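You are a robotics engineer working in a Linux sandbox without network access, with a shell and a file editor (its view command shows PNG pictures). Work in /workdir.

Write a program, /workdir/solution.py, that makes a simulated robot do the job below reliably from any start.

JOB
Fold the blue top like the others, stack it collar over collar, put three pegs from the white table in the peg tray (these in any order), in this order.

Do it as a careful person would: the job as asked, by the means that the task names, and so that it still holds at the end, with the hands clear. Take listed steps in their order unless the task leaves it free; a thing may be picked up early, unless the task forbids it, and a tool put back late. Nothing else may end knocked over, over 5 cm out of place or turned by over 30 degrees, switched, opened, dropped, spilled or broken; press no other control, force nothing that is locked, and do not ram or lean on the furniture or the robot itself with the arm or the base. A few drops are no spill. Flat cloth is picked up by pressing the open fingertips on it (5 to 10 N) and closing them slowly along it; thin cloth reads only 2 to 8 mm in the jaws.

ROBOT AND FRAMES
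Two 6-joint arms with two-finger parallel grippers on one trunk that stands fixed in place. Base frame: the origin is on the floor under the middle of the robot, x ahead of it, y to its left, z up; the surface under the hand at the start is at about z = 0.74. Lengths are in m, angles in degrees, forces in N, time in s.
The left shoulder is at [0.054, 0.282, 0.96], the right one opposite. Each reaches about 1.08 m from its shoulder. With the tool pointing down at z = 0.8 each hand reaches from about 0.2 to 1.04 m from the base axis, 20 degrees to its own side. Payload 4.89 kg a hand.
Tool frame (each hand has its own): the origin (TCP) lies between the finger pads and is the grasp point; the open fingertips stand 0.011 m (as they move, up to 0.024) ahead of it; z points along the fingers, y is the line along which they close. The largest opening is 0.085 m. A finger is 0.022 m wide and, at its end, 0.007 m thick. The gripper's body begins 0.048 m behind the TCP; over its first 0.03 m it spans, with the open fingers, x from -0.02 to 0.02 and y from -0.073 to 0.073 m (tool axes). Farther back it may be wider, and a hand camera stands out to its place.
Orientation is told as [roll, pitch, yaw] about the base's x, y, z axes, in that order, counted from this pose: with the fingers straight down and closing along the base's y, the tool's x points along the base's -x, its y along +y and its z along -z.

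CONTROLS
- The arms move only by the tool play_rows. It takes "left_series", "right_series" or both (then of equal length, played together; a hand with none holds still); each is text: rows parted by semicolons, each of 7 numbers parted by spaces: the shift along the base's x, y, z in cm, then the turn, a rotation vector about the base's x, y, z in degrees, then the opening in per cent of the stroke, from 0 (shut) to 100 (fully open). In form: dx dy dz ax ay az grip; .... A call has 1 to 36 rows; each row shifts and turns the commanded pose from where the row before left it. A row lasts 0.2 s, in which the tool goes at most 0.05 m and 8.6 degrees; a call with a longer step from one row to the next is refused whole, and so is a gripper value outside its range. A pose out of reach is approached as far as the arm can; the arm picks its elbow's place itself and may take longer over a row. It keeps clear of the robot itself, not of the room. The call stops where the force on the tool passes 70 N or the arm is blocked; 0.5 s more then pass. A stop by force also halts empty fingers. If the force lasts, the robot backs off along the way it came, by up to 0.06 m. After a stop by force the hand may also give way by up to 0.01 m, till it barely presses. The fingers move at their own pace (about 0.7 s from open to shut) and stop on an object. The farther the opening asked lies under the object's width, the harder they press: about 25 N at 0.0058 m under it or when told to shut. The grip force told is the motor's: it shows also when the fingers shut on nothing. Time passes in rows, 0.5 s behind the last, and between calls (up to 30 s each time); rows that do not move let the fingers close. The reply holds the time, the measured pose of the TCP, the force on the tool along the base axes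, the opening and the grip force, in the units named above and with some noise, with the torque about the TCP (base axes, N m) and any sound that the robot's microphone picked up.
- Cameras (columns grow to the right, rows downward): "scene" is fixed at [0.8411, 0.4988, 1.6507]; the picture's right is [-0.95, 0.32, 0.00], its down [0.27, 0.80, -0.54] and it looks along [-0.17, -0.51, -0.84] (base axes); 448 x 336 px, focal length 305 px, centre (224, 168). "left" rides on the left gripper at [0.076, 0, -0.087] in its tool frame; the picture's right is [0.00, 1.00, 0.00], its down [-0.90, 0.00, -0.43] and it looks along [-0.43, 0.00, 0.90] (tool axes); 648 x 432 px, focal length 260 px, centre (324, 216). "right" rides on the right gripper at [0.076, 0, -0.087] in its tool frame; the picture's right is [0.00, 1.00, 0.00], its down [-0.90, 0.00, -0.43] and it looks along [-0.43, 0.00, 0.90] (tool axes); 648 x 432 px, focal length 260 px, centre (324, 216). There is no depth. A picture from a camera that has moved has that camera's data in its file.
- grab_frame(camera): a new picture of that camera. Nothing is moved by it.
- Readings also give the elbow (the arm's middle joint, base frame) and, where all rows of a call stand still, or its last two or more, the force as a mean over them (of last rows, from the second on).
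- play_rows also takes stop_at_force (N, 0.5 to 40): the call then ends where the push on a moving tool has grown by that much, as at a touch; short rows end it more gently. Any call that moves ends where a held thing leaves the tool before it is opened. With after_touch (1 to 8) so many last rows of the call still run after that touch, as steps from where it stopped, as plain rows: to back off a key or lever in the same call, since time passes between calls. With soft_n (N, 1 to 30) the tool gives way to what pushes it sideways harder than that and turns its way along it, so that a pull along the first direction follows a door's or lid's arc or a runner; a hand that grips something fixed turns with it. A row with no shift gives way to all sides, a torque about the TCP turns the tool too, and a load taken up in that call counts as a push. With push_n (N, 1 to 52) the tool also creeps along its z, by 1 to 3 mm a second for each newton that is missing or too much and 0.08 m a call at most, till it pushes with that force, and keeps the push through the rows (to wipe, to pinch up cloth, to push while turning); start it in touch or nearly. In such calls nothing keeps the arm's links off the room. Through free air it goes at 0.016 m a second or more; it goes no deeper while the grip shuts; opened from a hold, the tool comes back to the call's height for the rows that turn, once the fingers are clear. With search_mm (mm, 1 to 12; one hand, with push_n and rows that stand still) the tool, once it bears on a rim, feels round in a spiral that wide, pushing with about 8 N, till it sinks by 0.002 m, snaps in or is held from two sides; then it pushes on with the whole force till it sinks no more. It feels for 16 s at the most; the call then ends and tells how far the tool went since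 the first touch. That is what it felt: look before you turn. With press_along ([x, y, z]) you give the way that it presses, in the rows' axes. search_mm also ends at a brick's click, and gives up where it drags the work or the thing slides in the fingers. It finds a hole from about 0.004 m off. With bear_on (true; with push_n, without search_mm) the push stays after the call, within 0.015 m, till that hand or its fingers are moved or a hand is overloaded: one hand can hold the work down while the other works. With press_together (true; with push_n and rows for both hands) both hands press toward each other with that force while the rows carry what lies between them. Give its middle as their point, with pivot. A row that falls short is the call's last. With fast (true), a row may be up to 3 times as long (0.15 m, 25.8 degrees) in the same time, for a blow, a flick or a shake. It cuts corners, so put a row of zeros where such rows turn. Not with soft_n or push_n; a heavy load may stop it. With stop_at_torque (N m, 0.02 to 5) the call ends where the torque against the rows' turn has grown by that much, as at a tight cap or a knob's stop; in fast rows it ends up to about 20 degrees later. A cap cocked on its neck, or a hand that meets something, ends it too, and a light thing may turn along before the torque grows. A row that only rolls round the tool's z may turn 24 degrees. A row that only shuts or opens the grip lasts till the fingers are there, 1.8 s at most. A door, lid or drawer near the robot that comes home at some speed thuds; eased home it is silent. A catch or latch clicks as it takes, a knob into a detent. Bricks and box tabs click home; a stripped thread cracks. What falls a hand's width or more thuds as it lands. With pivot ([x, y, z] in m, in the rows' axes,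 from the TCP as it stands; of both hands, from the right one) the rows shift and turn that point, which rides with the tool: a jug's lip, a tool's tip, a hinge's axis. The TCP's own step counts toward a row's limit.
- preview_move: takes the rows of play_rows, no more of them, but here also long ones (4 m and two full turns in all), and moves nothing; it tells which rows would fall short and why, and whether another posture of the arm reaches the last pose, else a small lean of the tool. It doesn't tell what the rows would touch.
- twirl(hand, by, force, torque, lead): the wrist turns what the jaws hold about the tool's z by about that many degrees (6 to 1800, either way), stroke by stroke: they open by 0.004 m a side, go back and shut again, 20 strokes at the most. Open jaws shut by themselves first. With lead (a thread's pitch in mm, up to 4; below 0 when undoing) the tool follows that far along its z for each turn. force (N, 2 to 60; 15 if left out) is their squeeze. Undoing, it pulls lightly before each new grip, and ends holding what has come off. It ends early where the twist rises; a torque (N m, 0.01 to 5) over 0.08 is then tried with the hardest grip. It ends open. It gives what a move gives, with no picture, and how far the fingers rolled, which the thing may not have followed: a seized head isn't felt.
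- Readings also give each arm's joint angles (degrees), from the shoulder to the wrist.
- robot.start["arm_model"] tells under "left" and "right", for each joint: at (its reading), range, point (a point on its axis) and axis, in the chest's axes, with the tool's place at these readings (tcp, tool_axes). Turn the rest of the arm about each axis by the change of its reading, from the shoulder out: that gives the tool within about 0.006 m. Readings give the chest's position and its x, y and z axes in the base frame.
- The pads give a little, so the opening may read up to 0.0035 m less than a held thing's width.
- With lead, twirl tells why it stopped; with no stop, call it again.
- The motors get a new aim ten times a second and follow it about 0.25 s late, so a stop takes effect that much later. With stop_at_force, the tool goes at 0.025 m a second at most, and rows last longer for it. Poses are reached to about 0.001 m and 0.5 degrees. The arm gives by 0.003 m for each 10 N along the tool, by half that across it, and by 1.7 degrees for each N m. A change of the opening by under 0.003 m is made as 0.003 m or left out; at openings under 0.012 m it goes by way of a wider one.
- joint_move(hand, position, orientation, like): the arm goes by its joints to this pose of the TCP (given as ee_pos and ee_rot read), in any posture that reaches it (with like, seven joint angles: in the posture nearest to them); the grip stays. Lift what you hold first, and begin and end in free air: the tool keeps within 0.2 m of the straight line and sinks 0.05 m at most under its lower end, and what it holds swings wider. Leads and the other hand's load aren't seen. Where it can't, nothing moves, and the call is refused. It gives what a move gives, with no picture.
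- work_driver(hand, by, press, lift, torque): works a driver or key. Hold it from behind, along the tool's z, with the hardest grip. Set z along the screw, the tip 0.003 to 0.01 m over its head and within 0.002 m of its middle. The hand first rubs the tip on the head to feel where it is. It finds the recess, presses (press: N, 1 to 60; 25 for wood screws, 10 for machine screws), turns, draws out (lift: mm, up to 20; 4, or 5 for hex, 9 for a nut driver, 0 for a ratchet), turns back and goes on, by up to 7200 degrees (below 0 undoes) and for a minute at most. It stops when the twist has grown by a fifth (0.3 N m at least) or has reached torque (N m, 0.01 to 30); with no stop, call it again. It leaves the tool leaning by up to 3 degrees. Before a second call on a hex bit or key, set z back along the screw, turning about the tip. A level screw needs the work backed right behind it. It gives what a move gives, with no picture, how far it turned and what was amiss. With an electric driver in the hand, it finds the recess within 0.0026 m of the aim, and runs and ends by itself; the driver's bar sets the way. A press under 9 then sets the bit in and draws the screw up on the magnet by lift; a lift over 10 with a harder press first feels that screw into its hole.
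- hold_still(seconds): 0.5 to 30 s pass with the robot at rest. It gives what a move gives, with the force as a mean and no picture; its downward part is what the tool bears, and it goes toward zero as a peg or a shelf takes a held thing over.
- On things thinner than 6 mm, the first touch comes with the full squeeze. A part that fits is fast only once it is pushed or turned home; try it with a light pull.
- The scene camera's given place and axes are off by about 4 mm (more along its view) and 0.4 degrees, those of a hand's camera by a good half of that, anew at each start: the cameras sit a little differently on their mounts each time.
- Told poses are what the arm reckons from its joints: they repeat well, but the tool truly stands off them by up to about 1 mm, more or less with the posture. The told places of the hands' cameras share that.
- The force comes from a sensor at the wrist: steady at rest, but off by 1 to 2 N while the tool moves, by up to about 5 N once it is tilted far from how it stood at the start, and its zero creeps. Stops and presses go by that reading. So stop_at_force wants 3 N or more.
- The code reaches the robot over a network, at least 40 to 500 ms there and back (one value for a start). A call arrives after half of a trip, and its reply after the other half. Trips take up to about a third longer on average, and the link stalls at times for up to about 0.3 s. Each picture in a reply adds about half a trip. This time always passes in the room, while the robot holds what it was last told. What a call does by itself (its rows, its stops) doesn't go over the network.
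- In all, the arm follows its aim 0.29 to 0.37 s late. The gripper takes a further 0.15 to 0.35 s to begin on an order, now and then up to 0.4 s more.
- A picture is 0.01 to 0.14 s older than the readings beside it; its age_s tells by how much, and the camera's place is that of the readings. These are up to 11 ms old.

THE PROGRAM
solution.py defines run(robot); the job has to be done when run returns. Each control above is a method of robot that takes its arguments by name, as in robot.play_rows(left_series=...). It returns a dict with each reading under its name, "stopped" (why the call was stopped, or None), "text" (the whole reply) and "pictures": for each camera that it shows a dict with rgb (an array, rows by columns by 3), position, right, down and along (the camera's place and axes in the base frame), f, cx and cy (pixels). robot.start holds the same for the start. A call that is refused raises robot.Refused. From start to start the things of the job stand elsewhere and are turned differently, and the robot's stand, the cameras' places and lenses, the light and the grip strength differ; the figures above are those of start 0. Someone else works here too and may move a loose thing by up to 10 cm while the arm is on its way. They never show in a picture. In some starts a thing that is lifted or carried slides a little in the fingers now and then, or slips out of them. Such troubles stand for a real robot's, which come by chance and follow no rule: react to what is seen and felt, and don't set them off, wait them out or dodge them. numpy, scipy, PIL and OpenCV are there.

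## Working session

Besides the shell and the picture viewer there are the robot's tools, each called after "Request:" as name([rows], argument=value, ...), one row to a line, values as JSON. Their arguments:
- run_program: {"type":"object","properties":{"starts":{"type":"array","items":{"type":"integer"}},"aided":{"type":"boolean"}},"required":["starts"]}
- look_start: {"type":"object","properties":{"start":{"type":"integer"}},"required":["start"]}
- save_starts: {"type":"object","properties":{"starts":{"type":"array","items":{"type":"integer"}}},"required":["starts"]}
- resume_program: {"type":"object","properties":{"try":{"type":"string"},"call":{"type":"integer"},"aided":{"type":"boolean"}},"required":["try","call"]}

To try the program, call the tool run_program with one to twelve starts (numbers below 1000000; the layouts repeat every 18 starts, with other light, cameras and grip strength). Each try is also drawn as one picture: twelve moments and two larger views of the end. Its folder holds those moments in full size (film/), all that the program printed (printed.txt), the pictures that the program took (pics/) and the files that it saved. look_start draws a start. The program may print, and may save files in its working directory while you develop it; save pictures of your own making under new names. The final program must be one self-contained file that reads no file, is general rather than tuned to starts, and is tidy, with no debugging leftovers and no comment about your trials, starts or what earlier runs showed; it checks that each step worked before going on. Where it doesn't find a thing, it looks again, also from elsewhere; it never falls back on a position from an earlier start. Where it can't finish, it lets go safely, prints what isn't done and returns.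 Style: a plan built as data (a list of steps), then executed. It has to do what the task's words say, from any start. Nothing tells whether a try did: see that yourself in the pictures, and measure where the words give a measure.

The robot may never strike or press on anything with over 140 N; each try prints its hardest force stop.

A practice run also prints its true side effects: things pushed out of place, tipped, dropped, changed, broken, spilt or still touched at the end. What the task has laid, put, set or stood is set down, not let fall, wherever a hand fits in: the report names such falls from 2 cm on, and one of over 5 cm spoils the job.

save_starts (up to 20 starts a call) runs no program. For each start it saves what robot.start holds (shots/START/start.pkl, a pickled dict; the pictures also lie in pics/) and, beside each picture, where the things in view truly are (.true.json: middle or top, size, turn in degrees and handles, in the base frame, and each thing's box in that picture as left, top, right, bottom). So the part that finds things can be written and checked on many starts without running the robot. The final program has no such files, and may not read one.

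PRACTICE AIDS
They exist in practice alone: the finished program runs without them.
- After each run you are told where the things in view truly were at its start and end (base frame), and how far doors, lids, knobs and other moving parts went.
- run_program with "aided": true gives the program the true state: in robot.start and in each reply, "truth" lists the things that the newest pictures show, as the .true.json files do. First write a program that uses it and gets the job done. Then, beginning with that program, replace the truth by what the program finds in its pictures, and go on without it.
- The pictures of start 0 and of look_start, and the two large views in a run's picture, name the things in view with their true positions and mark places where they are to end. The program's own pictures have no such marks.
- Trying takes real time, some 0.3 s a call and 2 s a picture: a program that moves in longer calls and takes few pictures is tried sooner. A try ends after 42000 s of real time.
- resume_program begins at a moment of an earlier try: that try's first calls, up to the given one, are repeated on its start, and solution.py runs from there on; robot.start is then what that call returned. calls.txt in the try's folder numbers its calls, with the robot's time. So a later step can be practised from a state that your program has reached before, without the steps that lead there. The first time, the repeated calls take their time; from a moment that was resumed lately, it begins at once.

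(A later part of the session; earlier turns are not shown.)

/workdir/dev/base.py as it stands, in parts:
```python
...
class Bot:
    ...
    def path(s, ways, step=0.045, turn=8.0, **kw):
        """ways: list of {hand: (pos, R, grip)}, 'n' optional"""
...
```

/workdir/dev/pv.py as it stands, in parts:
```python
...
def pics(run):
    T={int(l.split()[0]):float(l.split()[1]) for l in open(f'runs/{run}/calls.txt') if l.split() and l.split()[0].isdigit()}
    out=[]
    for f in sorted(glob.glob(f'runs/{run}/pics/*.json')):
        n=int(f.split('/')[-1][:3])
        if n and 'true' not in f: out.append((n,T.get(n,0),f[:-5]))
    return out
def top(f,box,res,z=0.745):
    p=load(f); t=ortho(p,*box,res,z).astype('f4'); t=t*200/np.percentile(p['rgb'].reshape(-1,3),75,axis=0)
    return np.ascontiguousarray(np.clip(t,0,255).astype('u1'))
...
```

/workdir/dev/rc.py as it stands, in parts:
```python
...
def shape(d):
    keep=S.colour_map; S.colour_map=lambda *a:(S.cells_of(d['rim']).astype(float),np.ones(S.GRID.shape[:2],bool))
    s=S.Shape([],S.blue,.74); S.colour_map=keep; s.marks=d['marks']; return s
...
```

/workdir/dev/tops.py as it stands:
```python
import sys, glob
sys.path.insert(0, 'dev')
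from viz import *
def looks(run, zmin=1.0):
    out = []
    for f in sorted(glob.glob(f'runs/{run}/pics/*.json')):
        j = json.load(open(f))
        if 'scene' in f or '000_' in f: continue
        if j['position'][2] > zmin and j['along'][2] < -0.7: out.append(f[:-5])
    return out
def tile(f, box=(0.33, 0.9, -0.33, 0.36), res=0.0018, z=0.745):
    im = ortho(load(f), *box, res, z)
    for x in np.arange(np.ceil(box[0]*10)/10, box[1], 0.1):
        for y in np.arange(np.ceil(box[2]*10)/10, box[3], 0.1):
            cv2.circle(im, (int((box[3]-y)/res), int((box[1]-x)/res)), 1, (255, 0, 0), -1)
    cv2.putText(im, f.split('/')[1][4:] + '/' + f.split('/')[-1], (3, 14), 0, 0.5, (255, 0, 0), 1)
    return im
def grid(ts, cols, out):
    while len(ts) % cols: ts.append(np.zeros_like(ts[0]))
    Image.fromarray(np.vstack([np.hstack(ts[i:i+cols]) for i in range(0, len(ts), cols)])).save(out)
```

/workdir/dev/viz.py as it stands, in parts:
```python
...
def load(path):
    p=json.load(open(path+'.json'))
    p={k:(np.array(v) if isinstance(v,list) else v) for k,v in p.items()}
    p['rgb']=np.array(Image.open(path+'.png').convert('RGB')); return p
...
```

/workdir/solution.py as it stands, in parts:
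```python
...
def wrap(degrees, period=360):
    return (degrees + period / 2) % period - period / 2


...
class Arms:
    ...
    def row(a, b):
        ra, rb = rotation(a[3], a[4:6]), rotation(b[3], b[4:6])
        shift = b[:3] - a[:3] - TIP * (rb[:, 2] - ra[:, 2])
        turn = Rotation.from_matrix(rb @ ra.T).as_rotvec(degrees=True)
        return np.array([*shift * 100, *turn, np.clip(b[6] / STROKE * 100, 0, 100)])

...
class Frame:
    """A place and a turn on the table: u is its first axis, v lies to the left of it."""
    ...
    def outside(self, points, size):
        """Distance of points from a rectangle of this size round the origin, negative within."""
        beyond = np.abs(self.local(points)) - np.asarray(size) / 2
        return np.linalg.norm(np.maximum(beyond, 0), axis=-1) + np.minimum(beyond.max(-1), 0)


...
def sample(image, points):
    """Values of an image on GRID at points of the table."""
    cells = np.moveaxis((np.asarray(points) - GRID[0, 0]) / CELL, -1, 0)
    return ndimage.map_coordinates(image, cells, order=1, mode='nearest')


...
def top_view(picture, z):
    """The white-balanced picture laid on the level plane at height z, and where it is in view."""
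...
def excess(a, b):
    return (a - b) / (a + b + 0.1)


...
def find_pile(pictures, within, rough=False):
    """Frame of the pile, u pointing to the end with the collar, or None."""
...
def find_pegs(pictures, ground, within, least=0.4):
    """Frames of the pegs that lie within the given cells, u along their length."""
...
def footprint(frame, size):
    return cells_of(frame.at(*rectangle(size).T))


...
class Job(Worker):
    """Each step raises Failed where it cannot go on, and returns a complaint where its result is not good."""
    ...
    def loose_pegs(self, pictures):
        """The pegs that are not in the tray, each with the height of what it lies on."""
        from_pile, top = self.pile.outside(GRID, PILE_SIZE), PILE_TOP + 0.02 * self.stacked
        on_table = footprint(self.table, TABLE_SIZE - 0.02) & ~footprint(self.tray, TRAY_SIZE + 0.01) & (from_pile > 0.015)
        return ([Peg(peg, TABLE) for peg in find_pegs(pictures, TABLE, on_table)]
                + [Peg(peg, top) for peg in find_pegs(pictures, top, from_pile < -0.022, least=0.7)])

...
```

```bash
cd /workdir; cat dev/fin.py dev/pv.py; python3 dev/fin.py 022 all
```

```text
"""fin.py run [starts]: each look at the stack in plain runs, measured -> /tmp/a.png"""
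import sys,glob,json; sys.path.insert(0,'/workdir/dev'); sys.path.insert(0,'/workdir')
from pv import *
import solution as S
run=sys.argv[1]; ts=[]; last='last' in sys.argv
starts=sys.argv[2].split(',') if len(sys.argv)>2 and sys.argv[2]!='all' else sorted(d.split('start')[1] for d in glob.glob(f'runs/{run}_start*'))
for s in starts:
    pile=None; found=[]
    P=pics(f'{run}_start{s}')
    for k,(n,t,f) in enumerate(P):
        p=load(f); p={k_:(np.array(v) if k_ in('position','right','down','along') else v) for k_,v in p.items()}
        if k<4 or not 1.17<p['position'][2]<1.21 or p['along'][2]>-0.85: continue
        if (k and P[k-1][0]==n-1) or (k+1<len(P) and P[k+1][0]==n+1): continue
        q=S.find_pile([p],True) if 'right' in f else None
        if q and S.Shape([p],S.yellow,0.775).area>0.04: pile=q; continue
        if pile is None: continue
        sh=S.Shape([p],S.blue,S.PILE_TOP+0.017)
        if sh.area<0.03 or sh.area>0.07 or not sh.whole() or np.linalg.norm(sh.points.mean(0)-pile.origin)>0.08: continue
        b=S.Bundle(p,sh,S.PILE_TOP+0.022,pile.u); J=S.Job.__new__(S.Job); J.pile,J.top,J.bundle=pile,sh,b
        try: e=np.array([x[2] for x in J.stack_edges()])
        except Exception: e=np.full((4,2),np.nan)
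        c=pile.origin; im=top(f,(c[0]-.17,c[0]+.17,c[1]-.17,c[1]+.17),0.34/300.01,0.798)[:300,:300].copy()
        txt=[f'{s} L{int(s)%18} #{n}','%.3f x %.3f r%.3f'%(*b.size,b.roughness),'c%.2f %.3f e %.3f/%.3f'%(b.collar_shows,b.collar[1],e.max(),e.min())]
        for i,x in enumerate(txt): cv2.putText(im,x,(3,12+(0,270,284)[i]),0,0.45,(200,0,0),1)
        found.append((im,txt,e,b))
    for im,txt,e,b in found[-1:] if last else found:
        ts.append(im); print(*txt,'stick %.3f fill %.2f turn %.0f'%(np.max(np.abs(b.rim)-b.size/2),b.shape.area/b.size.prod(),b.turn-pile.turn),b.fault(0) or '')
grid([cv2.resize(t,(300,300)) for t in ts],6 if not last else 4,'/tmp/a.png')
"""pv.py run first last cols res [x0,x1,y0,y1]: top views of the pictures of a plain run -> /tmp/a.png"""
import sys,glob,json; sys.path.insert(0,'/workdir/dev'); sys.path.insert(0,'/workdir')
from tops import *
def pics(run):
    T={int(l.split()[0]):float(l.split()[1]) for l in open(f'runs/{run}/calls.txt') if l.split() and l.split()[0].isdigit()}
    out=[]
    for f in sorted(glob.glob(f'runs/{run}/pics/*.json')):
        n=int(f.split('/')[-1][:3])
        if n and 'true' not in f: out.append((n,T.get(n,0),f[:-5]))
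    return out
def top(f,box,res,z=0.745):
    p=load(f); t=ortho(p,*box,res,z).astype('f4'); t=t*200/np.percentile(p['rgb'].reshape(-1,3),75,axis=0)
    return np.ascontiguousarray(np.clip(t,0,255).astype('u1'))
if __name__=='__main__':
    run,a,b,cols,res=sys.argv[1],float(sys.argv[2]),float(sys.argv[3]),int(sys.argv[4]),float(sys.argv[5]); box=tuple(map(float,sys.argv[6].split(',')))
    P=[p for p in pics(run) if a<=p[1]<=b]; ts=[]; i=0
    while i<len(P):
        n,t,f=P[i]; im=top(f,box,res); tag=f'{t:.0f} {f.split("_")[-1][0]}'
        if i+1<len(P) and P[i+1][0]==n+1:
            y=(load(f)['position'][1]+load(P[i+1][2])['position'][1])/2; w=int(np.clip((box[3]-y)/res,0,im.shape[1]))
            im[:,w:]=top(P[i+1][2],box,res)[:,w:]; i+=1; tag+='r'
        i+=1
        for x in np.arange(np.ceil(box[0]*10)/10, box[1], 0.1):
            for y in np.arange(np.ceil(box[2]*10)/10, box[3], 0.1): cv2.circle(im,(int((box[3]-y)/res),int((box[1]-x)/res)),1,(255,0,0),-1)
        cv2.putText(im,tag,(3,12),0,0.45,(255,0,0),1); ts.append(im)
    grid(ts,cols,'/tmp/a.png')
381 L3 #137 0.229 x 0.209 r0.031 c0.97 -0.014 e 0.012/-0.018 stick 0.009 fill 0.95 turn -3 
382 L4 #194 0.226 x 0.208 r0.033 c0.72 -0.002 e 0.023/-0.015 stick 0.006 fill 0.95 turn 3 
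383 L5 #121 0.217 x 0.216 r0.027 c0.93 -0.008 e 0.017/-0.015 stick 0.006 fill 0.95 turn -5 
384 L6 #122 0.229 x 0.198 r0.019 c0.92 0.007 e 0.017/-0.013 stick 0.004 fill 0.96 turn 1 
385 L7 #155 0.214 x 0.192 r0.017 c0.95 -0.005 e 0.045/-0.029 stick 0.005 fill 0.96 turn -1 
385 L7 #162 0.226 x 0.189 r0.026 c0.58 -0.008 e 0.020/-0.022 stick 0.006 fill 0.96 turn 1 the collar does not show in the middle
385 L7 #221 0.227 x 0.212 r0.017 c0.94 0.004 e 0.005/-0.010 stick 0.009 fill 0.95 turn 3 
386 L8 #139 0.226 x 0.205 r0.022 c0.91 -0.005 e 0.007/-0.009 stick 0.010 fill 0.96 turn -1 
387 L9 #144 0.227 x 0.203 r0.021 c0.93 -0.008 e 0.013/-0.008 stick 0.006 fill 0.98 turn 1 
388 L10 #112 0.218 x 0.209 r0.027 c0.91 -0.005 e 0.019/-0.010 stick 0.007 fill 0.96 turn -2 
389 L11 #144 0.234 x 0.206 r0.034 c0.76 -0.008 e 0.016/-0.012 stick 0.006 fill 0.95 turn -2 
390 L12 #131 0.220 x 0.208 r0.021 c0.93 0.007 e 0.014/-0.015 stick 0.007 fill 0.96 turn -2 
391 L13 #133 0.227 x 0.213 r0.019 c0.95 0.007 e 0.006/-0.009 stick 0.007 fill 0.97 turn 2 
392 L14 #127 0.220 x 0.210 r0.030 c0.96 0.010 e 0.016/-0.008 stick 0.006 fill 0.96 turn -6 
```

View /tmp/a.png

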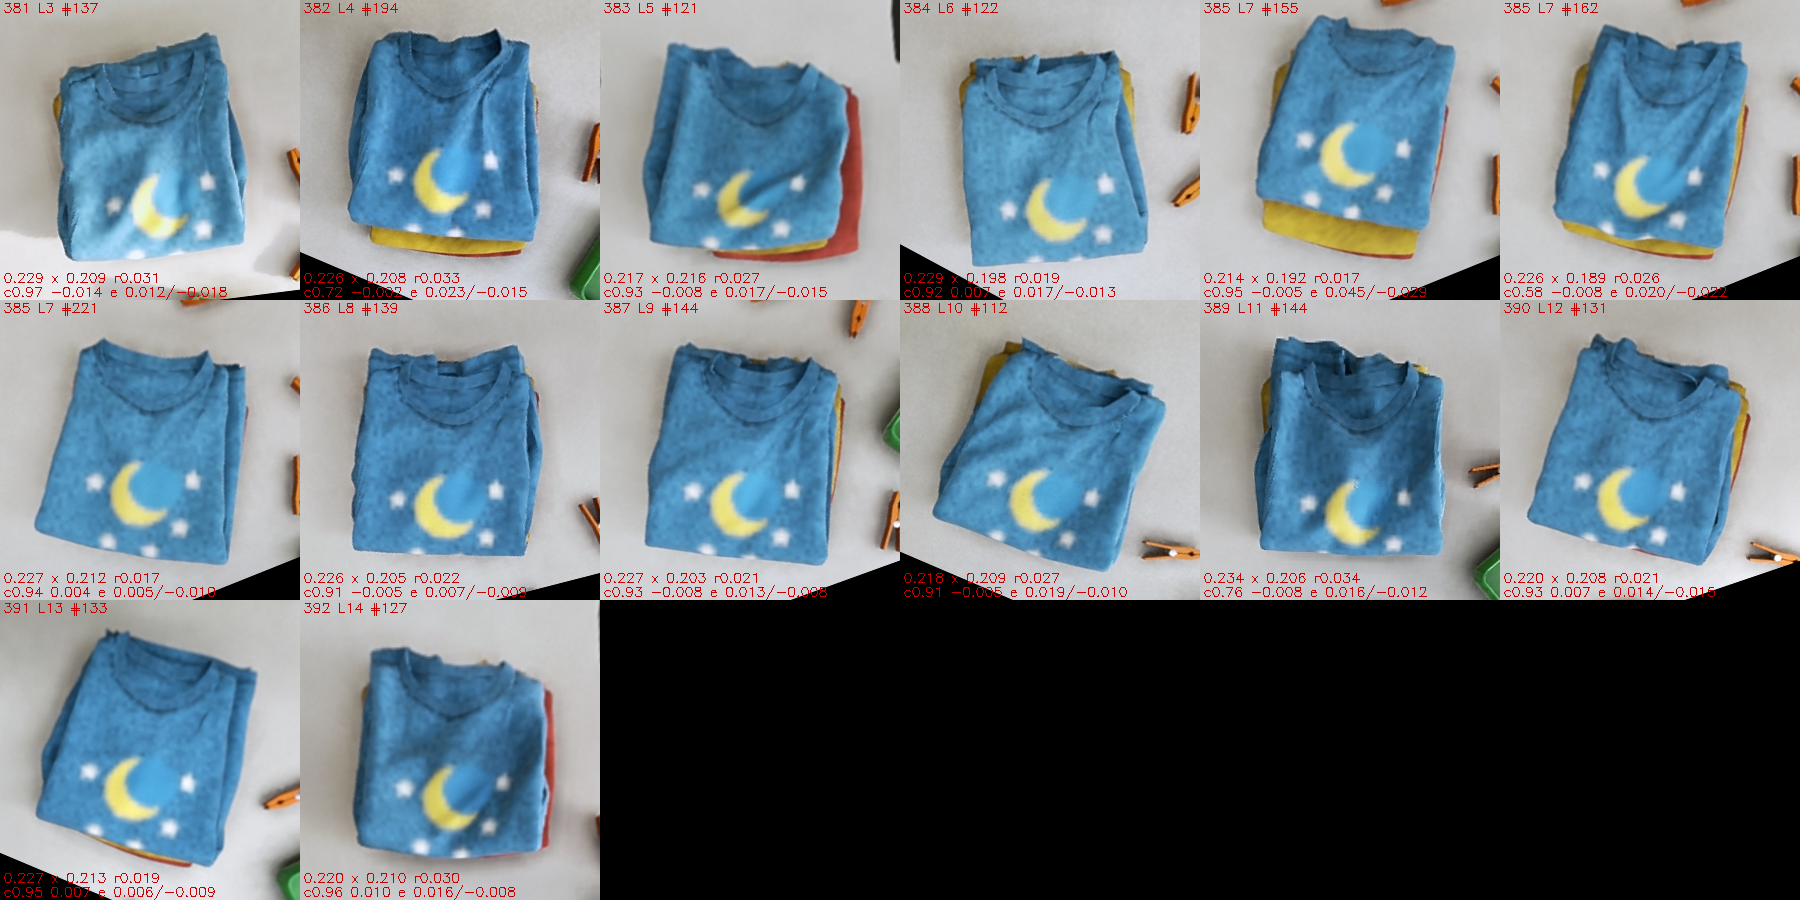

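```bash
cd /workdir; ls runs/022_start383 runs/022_start383/film; tail -50 runs/022_start383/calls.txt | cut -c1-110 | grep grab; python3 dev/pv.py 022_start383 285 400 5 0.0022 0.5,1.15,-0.7,0.0
```

```text
runs/022_start383:
calls.txt
film
film.png
pics
printed.txt
solution.py

runs/022_start383/film:
00_0s.png
01_20s.png
02_43s.png
03_63s.png
04_81s.png
05_115s.png
06_145s.png
07_196s.png
08_238s.png
09_279s.png
10_349s.png
11_397s.png
116 304.9 s grab_frame
121 314.5 s grab_frame
127 324.0 s grab_frame
133 335.2 s grab_frame
134 335.4 s grab_frame
136 340.3 s grab_frame
142 352.3 s grab_frame
143 352.5 s grab_frame
145 357.6 s grab_frame
151 370.0 s grab_frame
152 370.2 s grab_frame
154 375.4 s grab_frame
160 386.6 s grab_frame
161 386.8 s grab_frame
163 391.7 s grab_frame
```

View /tmp/a.png

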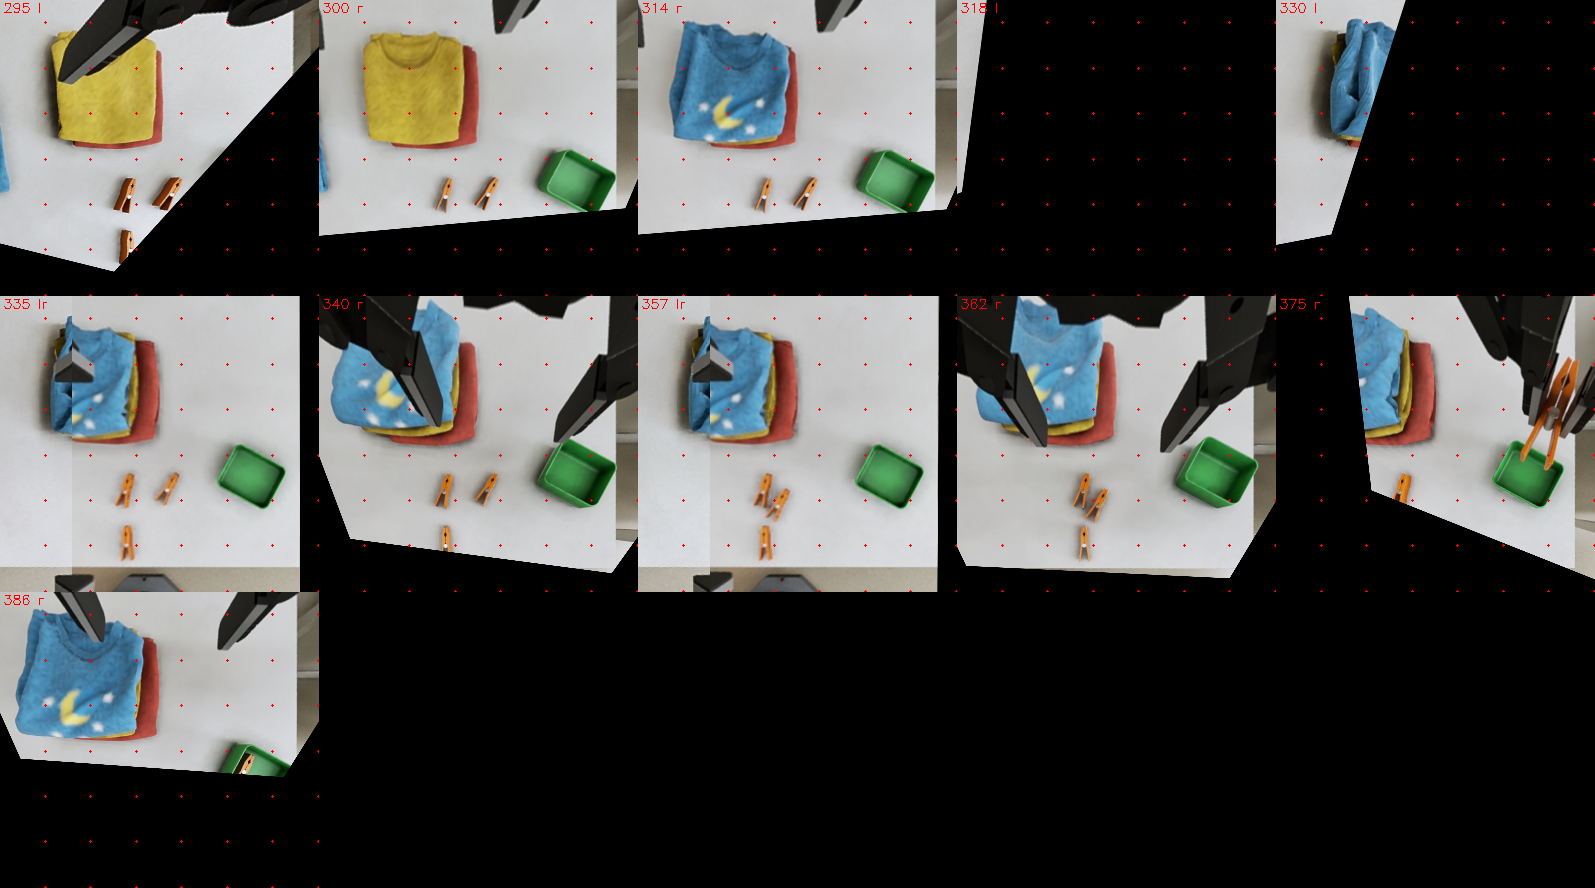

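View /workdir/runs/022_start383/film.png

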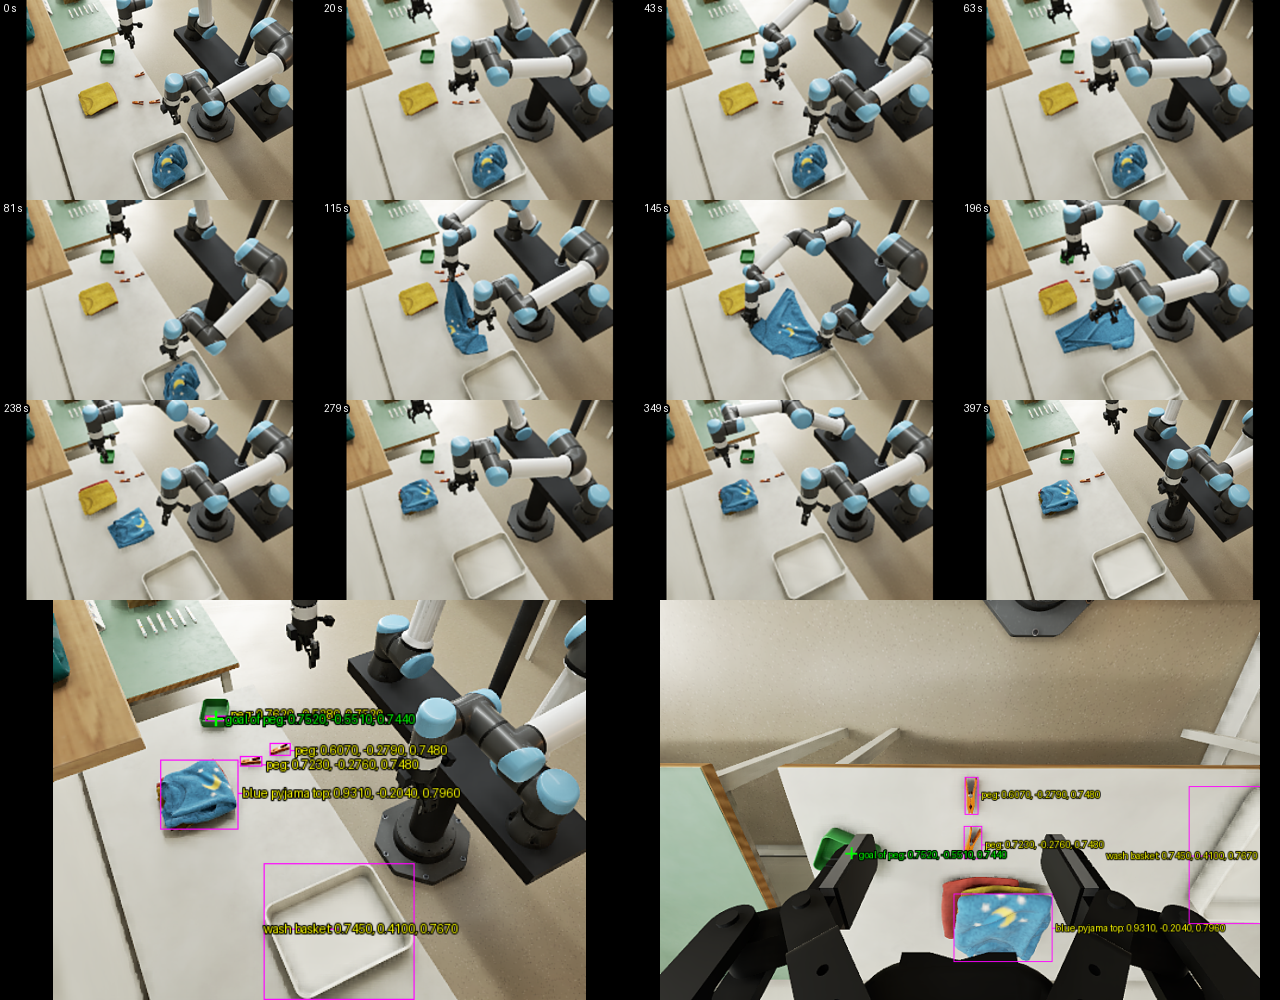

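```bash
cd /workdir; cat > dev/rd.py <<'E'
"""rd.py run starts: the pile in each picture that shows it"""
import sys; sys.path.insert(0,'/workdir/dev'); sys.path.insert(0,'/workdir')
from pv import *
import solution as S
PILES = [(.88,-.52),(.72,-.38),(.55,.03),(.57,-.22),(.65,.03),(.95,-.20),(.49,.03),(.52,-.09),(.62,-.14),(.57,-.10),(.59,.05),(.89,-.30),(.72,-.06),(.69,.01),(.97,-.25),(.63,.03),(.74,-.25),(.95,-.20)]
ts=[]
for s in sys.argv[2].split(','):
    c=PILES[int(s)%18]; row=[]
    for n,t,f in pics(f'{sys.argv[1]}_start{s}'):
        if not int(sys.argv[3])<n<int(sys.argv[4]) or 'right' not in f: continue
        im=top(f,(c[0]-.3,c[0]+.2,c[1]-.2,c[1]+.4),0.003,0.76)
        if (im.sum(-1)>0).mean()<0.7: continue
        cv2.putText(im,f'{s} #{n} {t:.0f}',(3,12),0,0.45,(255,0,0),1); row.append(cv2.resize(im,(200,166)))
    while len(row)%8: row.append(row[0]*0)
    ts+=row
grid(ts,8,'/tmp/a.png')
E
python3 dev/rd.py 022 383,392,389 30 120; python3 - <<'E'
import sys; sys.path.insert(0,'/workdir/dev'); sys.path.insert(0,'/workdir')
from pv import *
import solution as S
P=pics('022_start383'); print([(n,round(t)) for n,t,f in P[-16:]])
A=lambda f:{k:(np.array(v) if k in('position','right','down','along') else v) for k,v in load(f).items()}
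J=S.Job.__new__(S.Job); J.stacked=True; J.table=S.Frame(np.array([.55,.84])+S.TABLE_SIZE*[.5,-.5],0); J.tray=S.Frame((.752,-.551),62); J.pile=S.find_pile([A(f) for n,t,f in P if n==116 or n==115][:1],True); print(J.pile.origin,J.pile.turn)
for k in range(len(P)-17,len(P)-1):
    if P[k+1][0]==P[k][0]+1:
        print(P[k][0],[(p.origin.round(3).tolist(),round(p.turn),p.ground) for p in J.loose_pegs([A(P[k][2]),A(P[k+1][2])])])
        rgb,_=S.top_view(A(P[k+1][2]),0.751)
        for name,pt in(('red',(0.95,-0.335)),('peg',(0.615,-0.279)),('yellow',(0.85,-0.28))):
            v=[float(S.sample(rgb[...,i],np.array([pt]))[0]) for i in range(3)]; print('   ',name,np.round(v,2),round(float(S.excess(v[0],v[1])),2),round(float(S.excess(v[0],v[2])),2),round(float(S.excess(v[1],v[2])),2))
E
```

```text
[(145, 358), (147, 362), (153, 375), (159, 386), (166, 0), (167, 0), (169, 0), (176, 0), (177, 0), (179, 0), (186, 0), (187, 0), (189, 0), (195, 0), (196, 0), (199, 0)]Traceback (most recent call last):
  File "<stdin>", line 6, in <module>
AttributeError: 'NoneType' object has no attribute 'origin'
```

View /tmp/a.png

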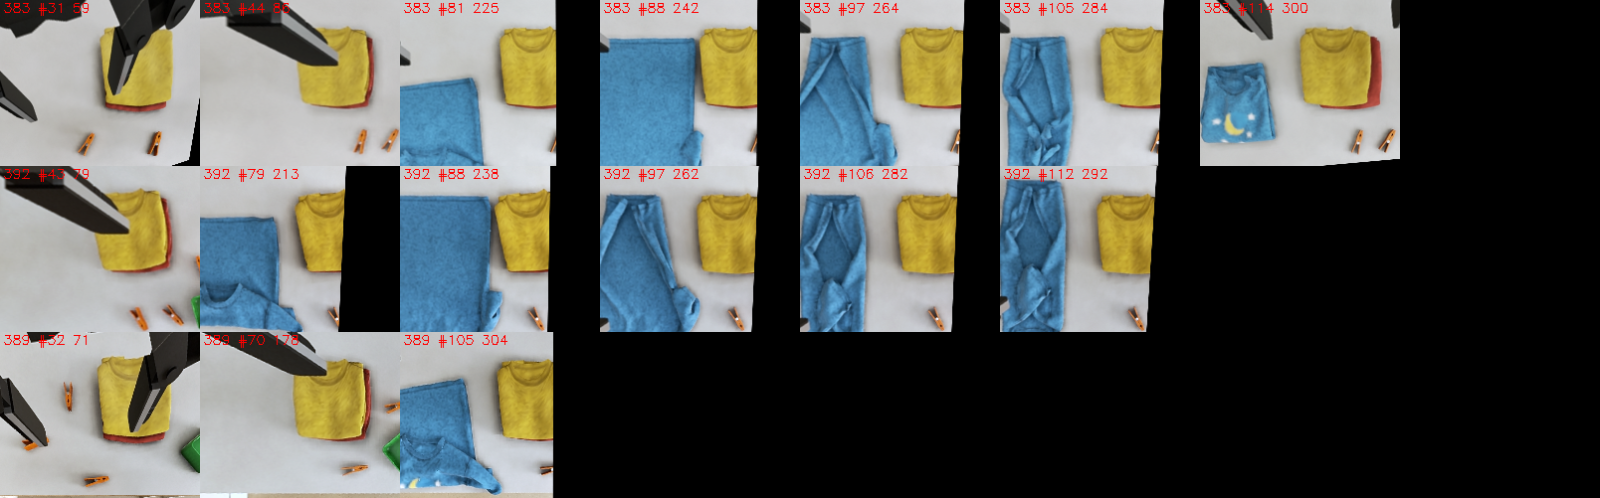

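```bash
cd /workdir; python3 - <<'E'
import sys; sys.path.insert(0,'/workdir/dev'); sys.path.insert(0,'/workdir')
from pv import *
ts=[]
for n,t,f in pics('022_start383'):
    if not 40<n<116: continue
    im=top(f,(0.78,1.12,-0.38,-0.02),0.0015,0.755)
    if (im.sum(-1)>0).mean()<0.45: continue
    cv2.putText(im,f'#{n} {f[-5:]}',(3,12),0,0.45,(255,0,0),1); ts.append(cv2.resize(im,(240,226)))
for k in('05_115s','06_145s','07_196s','08_238s'):
    im=cv2.imread(f'runs/022_start383/film/{k}.png')[...,::-1]; h,w=im.shape[:2]; ts.append(cv2.resize(im[int(h*.3):int(h*.7),int(w*.15):int(w*.47)],(240,226)))
grid(ts,7,'/tmp/a.png')
E
head -c 1500 runs/022_start383/calls.txt | head -5; ls runs/022_start383/pics | grep png | tr '\n' ' '
```

```text
1 2.6 s play_rows
2 2.7 s grab_frame
3 3.0 s grab_frame
4 6.2 s play_rows
5 6.3 s grab_frame
000_left.png 000_right.png 000_scene.png 002_left.png 003_right.png 006_left.png 007_right.png 010_right.png 012_right.png 015_left.png 016_right.png 018_right.png 031_right.png 043_left.png 044_right.png 046_left.png 055_left.png 058_left.png 062_right.png 068_left.png 074_right.png 080_left.png 081_right.png 087_left.png 088_right.png 096_left.png 097_right.png 104_left.png 105_right.png 111_left.png 114_right.png 121_right.png 123_left.png 130_left.png 133_left.png 134_right.png 136_right.png 144_left.png 145_right.png 147_right.png 153_right.png 159_right.png 166_left.png 167_right.png 169_right.png 176_left.png 177_right.png 179_right.png 186_left.png 187_right.png 189_right.png 195_left.png 196_right.png 199_right.png 
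```

View /tmp/a.png

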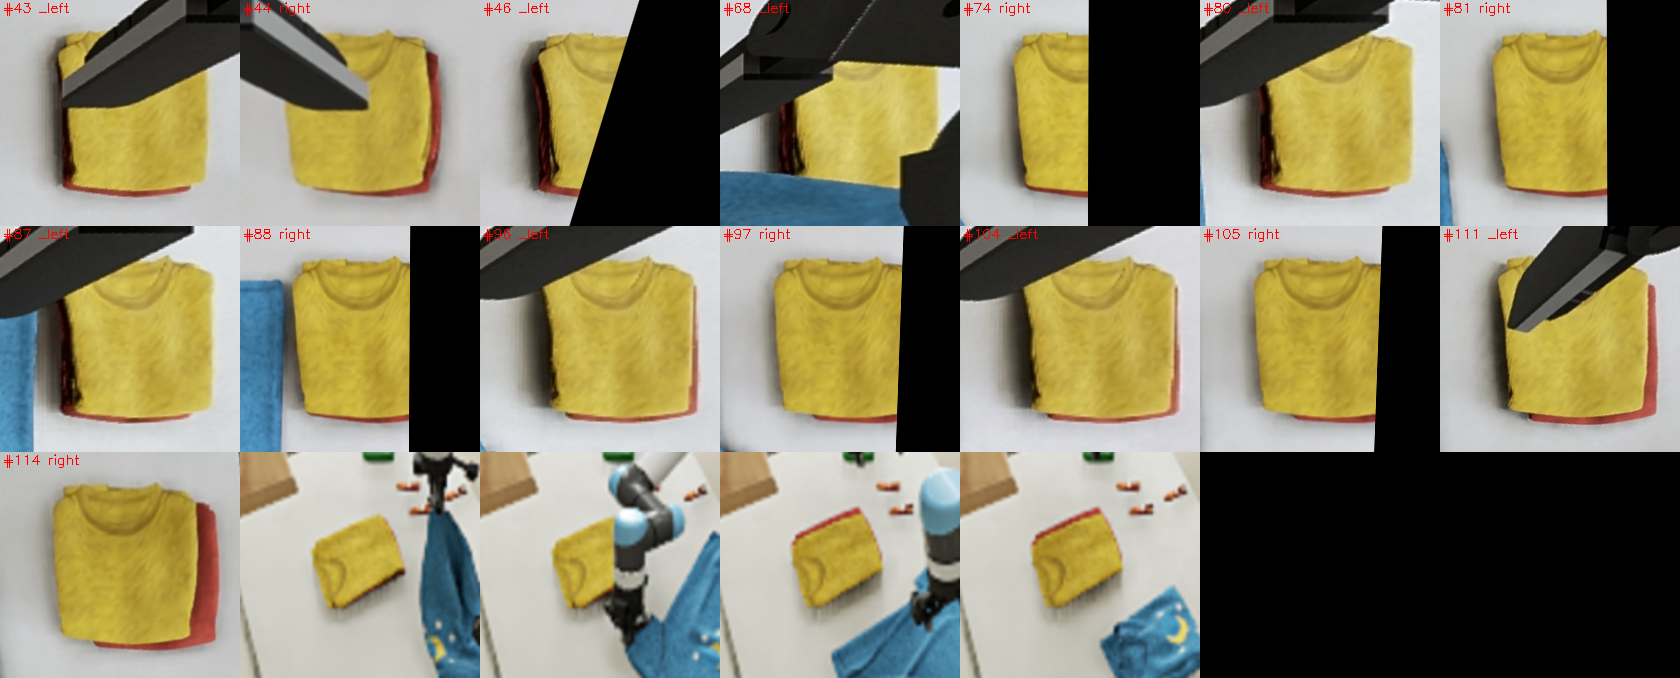

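```bash
cd /workdir; python3 - <<'E'
import glob,ast,re,numpy as np
for f in sorted(glob.glob('runs/01[4-9]_*/log.txt')+glob.glob('runs/021_*/log.txt')):
    s=int(f.split('start')[1].split('/')[0]); first={}; out=[]; last={}
    for l in open(f):
        if l.startswith('   see') and l.rstrip().endswith(')]'):
            T=ast.literal_eval(l[l.rindex('[(['):])
            for c,yaw in T:
                k='red' if c[2]<0.76 else 'yel'; c=np.array(c[:2])
                if k in last and np.linalg.norm(c-last[k])>0.003: out.append(f'{l.split()[1]}:{k}{(c-last[k]).round(3).tolist()}')
                last[k]=c
        if l.startswith('LAYOUT'): lay=l[l.index('place'):l.index('line')]
    if out or s%18 in(0,5,11,14,17): print(f[5:-8],'L',s%18,lay,*out)
E
grep -A8 "STEP fold_hems" runs/019_start275/log.txt | cut -c1-250 | head -12
```

```text
014_start0 L 0 place ([0.6, -0.001], 0.0) 
014_start11 L 11 place ([0.6, 0.099], -5.0) 
014_start14 L 14 place ([0.59, 0.076], 0.0) 
014_start5 L 5 place ([0.55, 0.115], 0.0) 
015_start18 L 0 place ([0.6, 0.002], 0.0) 
015_start23 L 5 place ([0.55, 0.117], 0.0)  fold_hems:yel[0.01, 0.023] fold_hems:red[0.011, 0.017] pull_onto_pile:yel[0.0, -0.009]
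015_start32 L 14 place ([0.59, 0.08], 0.0) 
015_start33 L 15 place ([0.32, 0.421], -10.0)  pull_onto_pile:yel[-0.001, -0.007]
015_start35 L 17 place ([0.57, 0.193], -10.0)  pull_onto_pile:yel[-0.002, -0.01] pull_onto_pile:red[-0.001, -0.004]
016_start26 L 8 place ([0.32, 0.247], -5.0)  pull_onto_pile:yel[-0.003, -0.018]
016_start29 L 11 place ([0.61, 0.139], -10.0)  pull_onto_pile:yel[0.002, -0.006]
016_start31 L 13 place ([0.38, 0.427], -15.0)  pull_onto_pile:yel[-0.005, -0.013] pull_onto_pile:red[-0.002, -0.007]
016_start36 L 0 place ([0.61, 0.002], 0.0)  tug:yel[-0.003, -0.021] tug:red[-0.002, -0.006]
016_start41 L 5 place ([0.55, 0.113], 0.0)  fold_hems:yel[0.006, 0.019] fold_hems:red[0.009, 0.02]
016_start50 L 14 place ([0.59, 0.077], 0.0)  fold_hems:yel[0.011, -0.004] fold_hems:red[-0.007, -0.03] pull_onto_pile:yel[0.004, -0.009]
017_start47 L 11 place ([0.6, 0.102], -5.0) 
017_start53 L 17 place ([0.57, 0.193], -10.0) 
017_start54 L 0 place ([0.61, 0.001], 0.0) 
017_start59 L 5 place ([0.55, 0.111], 0.0) 
017_start68 L 14 place ([0.59, 0.079], 0.0)  fold_hems:yel[0.006, 0.032] fold_hems:red[0.006, 0.033] pull_onto_pile:yel[-0.001, -0.018] pull_onto_pile:red[-0.001, -0.003]
018_start252 L 0 place ([0.6, 0.002], 0.0) 
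018_start257 L 5 place ([0.56, 0.116], 0.0)  fold_hems:yel[0.003, 0.009] fold_hems:red[0.004, 0.009]
018_start263 L 11 place ([0.6, 0.098], -5.0) 
018_start266 L 14 place ([0.59, 0.075], 0.0) 
019_start270 L 0 place ([0.61, 0.001], 0.0) 
019_start275 L 5 place ([0.56, 0.111], 0.0) 
019_start284 L 14 place ([0.59, 0.08], 0.0) 
019_start302 L 14 place ([0.59, 0.079], 0.0)  square_up:yel[-0.002, -0.01]
019_start320 L 14 place ([0.59, 0.079], 0.0)  fold_hems:yel[0.002, 0.004] fold_hems:red[0.001, 0.004] fold_hems:yel[-0.016, -0.001] fold_hems:red[-0.007, -0.028]
021_start288 L 0 place ([0.61, 0.001], 0.0) 
021_start293 L 5 place ([0.55, 0.115], 0.0) 
021_start299 L 11 place ([0.6, 0.098], -5.0)  take_opposite_corner:yel[0.014, 0.006] take_opposite_corner:red[0.013, -0.014]
021_start305 L 17 place ([0.57, 0.193], -10.0) 
021_start338 L 14 place ([0.59, 0.075], 0.0) 
STEP fold_hems
   mv t=192.7 wall=4015 | l [0.997, 0.249, 0.756, -2.0, 8.0, -0.0] F[0.4, -0.5, -0.7] w0.0041 | r [0.989, -0.032, 0.758, -2.0, 24.0, -1.0] F[1.2, -0.6, -1.1] w0.0036 
   mv t=194.8 wall=4101 | r [0.984, 0.056, 0.763, -2.0, 32.0, 12.0] F[2.1, -2.0, -0.2] w0.0036 | l [0.997, 0.249, 0.756, -2.0, 7.0, -26.0] F[1.4, -1.8, 0.5] w0.0041 
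   mv t=199.2 wall=4260 | r [0.972, -0.312, 0.95, -2.0, 10.0, -0.0] F[0.8, -0.6, -0.7] w0.0156 
   mv t=201.3 wall=4326 | l [0.986, 0.163, 0.763, -2.0, 12.0, -2.0] F[0.0, -0.2, 0.1] w0.0041 
   mv t=206.4 wall=4419 | l [0.794, 0.304, 1.13, -92.0, 0.0, 0.0] F[-0.1, -0.4, 0.3] w0.0852 | r [0.782, -0.076, 1.13, 88.0, 4.0, 1.0] F[0.3, -1.3, -0.5] w0.0852 
   pic 24 left fold_hems
   pic 25 right fold_hems
   see fold_hems n 2 z 0.745 area 0.138 marks 0 whole True {'centre': [0.786, 0.117, 0.746], 'corners': [[1.038, 0.036, 0.751], [0.727, 0.36, 0.752], [0.555, 0.188, 0.752], [0.654, -0.106, 0.751]], 'own_corners': [[1.012, 0.134, 0.756], [0.999, 0.102
--
STEP fold_hems
   mv t=408.5 wall=9097 | l [0.997, 0.245, 0.756, -1.0, 9.0, -0.0] F[-0.2, -0.3, -1.3] w0.0027 | r [0.993, -0.035, 0.759, -1.0, 25.0, -0.0] F[1.3, -1.0, -0.1] w0.0036 
```

```bash
cd /workdir; cat > dev/pg.py <<'E'
import sys; sys.path.insert(0,'/workdir/dev'); sys.path.insert(0,'/workdir')
from pv import *
import solution as S
A=lambda f:{k:(np.array(v) if k in('position','right','down','along') else v) for k,v in load(f).items()}
P={n:f for n,t,f in pics('022_start383')}
J=S.Job.__new__(S.Job); J.stacked=True; J.table=S.Frame(np.array([.55,.84])+S.TABLE_SIZE*[.5,-.5],0); J.tray=S.Frame((.752,-.551),62); J.pile=S.find_pile([A(P[114])],True); print(J.pile.origin,J.pile.turn)
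for ns in((133,134),(144,145),(147,),(159,),(166,167),(169,),(176,177),(195,196)):
    print(ns,[(p.origin.round(3).tolist(),round(p.turn),p.ground) for p in J.loose_pegs([A(P[n]) for n in ns])])
rgb,_=S.top_view(A(P[167]),0.751)
for name,pt in(('red',(0.95,-0.335)),('red',(0.9,-0.34)),('peg',(0.615,-0.279)),('peg',(0.74,-0.271)),('yellow',(0.85,-0.28))):
    v=[float(S.sample(rgb[...,i],np.array([pt]))[0]) for i in range(3)]; print('   ',name,np.round(v,2),round(float(S.excess(v[0],v[1])),2),round(float(S.excess(v[0],v[2])),2),round(float(S.excess(v[1],v[2])),2))
E
python3 dev/pg.py; ls dev; ls shots | wc -l
```

```text
[ 0.94253201 -0.20865948] -1.007501225805715
(133, 134) [([0.61, -0.282], 1, 0.74), ([0.724, -0.28], -16, 0.74), ([0.729, -0.372], -30, 0.74), ([0.917, -0.341], -1, 0.74), ([0.998, -0.339], 2, 0.74)]
(144, 145) [([0.61, -0.282], 1, 0.74), ([0.724, -0.28], -15, 0.74), ([0.694, -0.312], -29, 0.74), ([0.916, -0.341], -1, 0.74), ([0.997, -0.339], 3, 0.74)]
(147,) [([0.607, -0.28], 0, 0.74), ([0.721, -0.277], -17, 0.74), ([0.69, -0.309], -29, 0.74)]
(159,) [([0.947, -0.34], 0, 0.74), ([0.87, -0.337], -4, 0.74)]
(166, 167) [([0.61, -0.282], 1, 0.74), ([0.724, -0.28], -16, 0.74), ([0.922, -0.341], 0, 0.74), ([1.003, -0.338], 2, 0.74)]
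(169,) [([0.923, -0.34], -1, 0.74), ([1.001, -0.339], 3, 0.74)]
(176, 177) [([0.61, -0.282], 1, 0.74), ([0.724, -0.28], -16, 0.74), ([0.933, -0.341], 1, 0.74), ([0.864, -0.337], -7, 0.74)]
(195, 196) [([0.61, -0.282], 1, 0.74), ([0.724, -0.279], -16, 0.74), ([0.935, -0.341], 1, 0.74), ([0.865, -0.337], -7, 0.74)]
    red [0.77 0.33 0.28] 0.37 0.43 0.07
    red [0.95 0.45 0.38] 0.33 0.39 0.07
    peg [1.1  0.73 0.29] 0.19 0.55 0.39
    peg [0.92 0.78 0.68] 0.08 0.14 0.06
    yellow [0.85 0.74 0.33] 0.06 0.4 0.35
ap.py
base.py
bc.py
core.py
ds.py
e1.py
e2.py
e3.py
e4.py
e5.py
e6.py
fake.py
fc.py
fc2.py
fc3.py
fin.py
harness.py
m2.py
mk.py
mk2.py
mock.py
pg.py
picsof.py
prof.py
pv.py
r1.py
r2.py
r3.py
r4.py
r5.py
r6.py
r7.py
rc.py
rc2.py
rd.py
rv.py
sheet.py
st.py
stages.py
sumlog.sh
surv.py
tops.py
tr.py
truth.py
viz.py
29
```

```bash
cd /workdir; cat > dev/pg2.py <<'E'
import sys; sys.path.insert(0,'/workdir/dev'); sys.path.insert(0,'/workdir')
from pv import *
import solution as S, pickle
from multiprocessing import Pool
from rd_piles import PILES, TAB
A=lambda f:{k:(np.array(v) if k in('position','right','down','along') else v) for k,v in load(f).items()}
ex=S.excess
old=lambda r,g,b:np.minimum(ex(r,g)/0.22,ex(r,b)/0.5)
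new=lambda r,g,b:np.minimum(old(r,g,b),ex(g,b)/float(sys.argv[1]))
def one(a):
    s,n,f=a; p=A(f); e,end=TAB[s%18]; within=S.footprint(S.Frame(np.array([e,end])+S.TABLE_SIZE*[.5,-.5],0),S.TABLE_SIZE-0.02)&(S.Frame(PILES[s%18],0).outside(S.GRID,S.PILE_SIZE)>0.015)&(np.linalg.norm(S.GRID-p['position'][:2],axis=-1)<0.42)
    out=[]
    for c in(old,new):
        S.orange=c; out.append([(q.origin,q.turn) for q in S.find_pegs([p],S.TABLE,within)])
    return s,n,f,out
if __name__=='__main__':
    J=[]
    for d in sorted(glob.glob('runs/02[02]_start*')):
        s=int(d.split('start')[1]); P=pics(d[5:]); J+=[(s,n,f) for n,t,f in P[4:12]+P[-12:] if 'right' in f]
    with Pool(2) as p: R=p.map(one,J)
    ts=[]; D=[]; T=[]
    for s,n,f,(o,w) in R:
        for a,b,tag in((o,w,'lost'),(w,o,'new')):
            for q,t in a:
                d=min([(np.linalg.norm(q-x),abs(S.wrap(t-u,180))) for x,u in b],default=(1,0))
                if d[0]>0.008:
                    im=cv2.resize(top(f,(q[0]-.08,q[0]+.08,q[1]-.08,q[1]+.08),0.0012,0.751),(130,130)); cv2.putText(im,f'{s}#{n} {tag}',(2,12),0,0.4,(0,0,255),1); ts.append(im)
                elif tag=='lost': D.append(d[0]); T.append(d[1])
    print(len(J),'pictures',len(D),'same; shift',np.percentile(D,[50,95,100]).round(4),'turn',np.percentile(T,[50,95,100]).round(1),len(ts),'differ')
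    grid(ts,12,'/tmp/a.png')
E
cat > dev/rd_piles.py <<'E'
PILES = [(.88,-.52),(.72,-.38),(.55,.03),(.57,-.22),(.65,.03),(.95,-.20),(.49,.03),(.52,-.09),(.62,-.14),(.57,-.10),(.59,.05),(.89,-.30),(.72,-.06),(.69,.01),(.97,-.25),(.63,.03),(.74,-.25),(.95,-.20)]
TAB=[(.60,.69),(.35,.74),(.2,1.09),(.25,.94),(.3,1.14),(.55,.84),(.2,1.09),(.2,1.09),(.3,.99),(.35,1.04),(.25,1.09),(.6,.79),(.35,1.04),(.35,1.14),(.65,.84),(.3,1.19),(.4,.9),(.55,.84)]
E
time python3 dev/pg2.py 0.34
```

```text
326 pictures 625 same; shift [0.0005 0.0042 0.0079] turn [ 0.5  4.3 44. ] 264 differ
real	1m52.837s
user	3m30.584s
sys	0m0.799s
```

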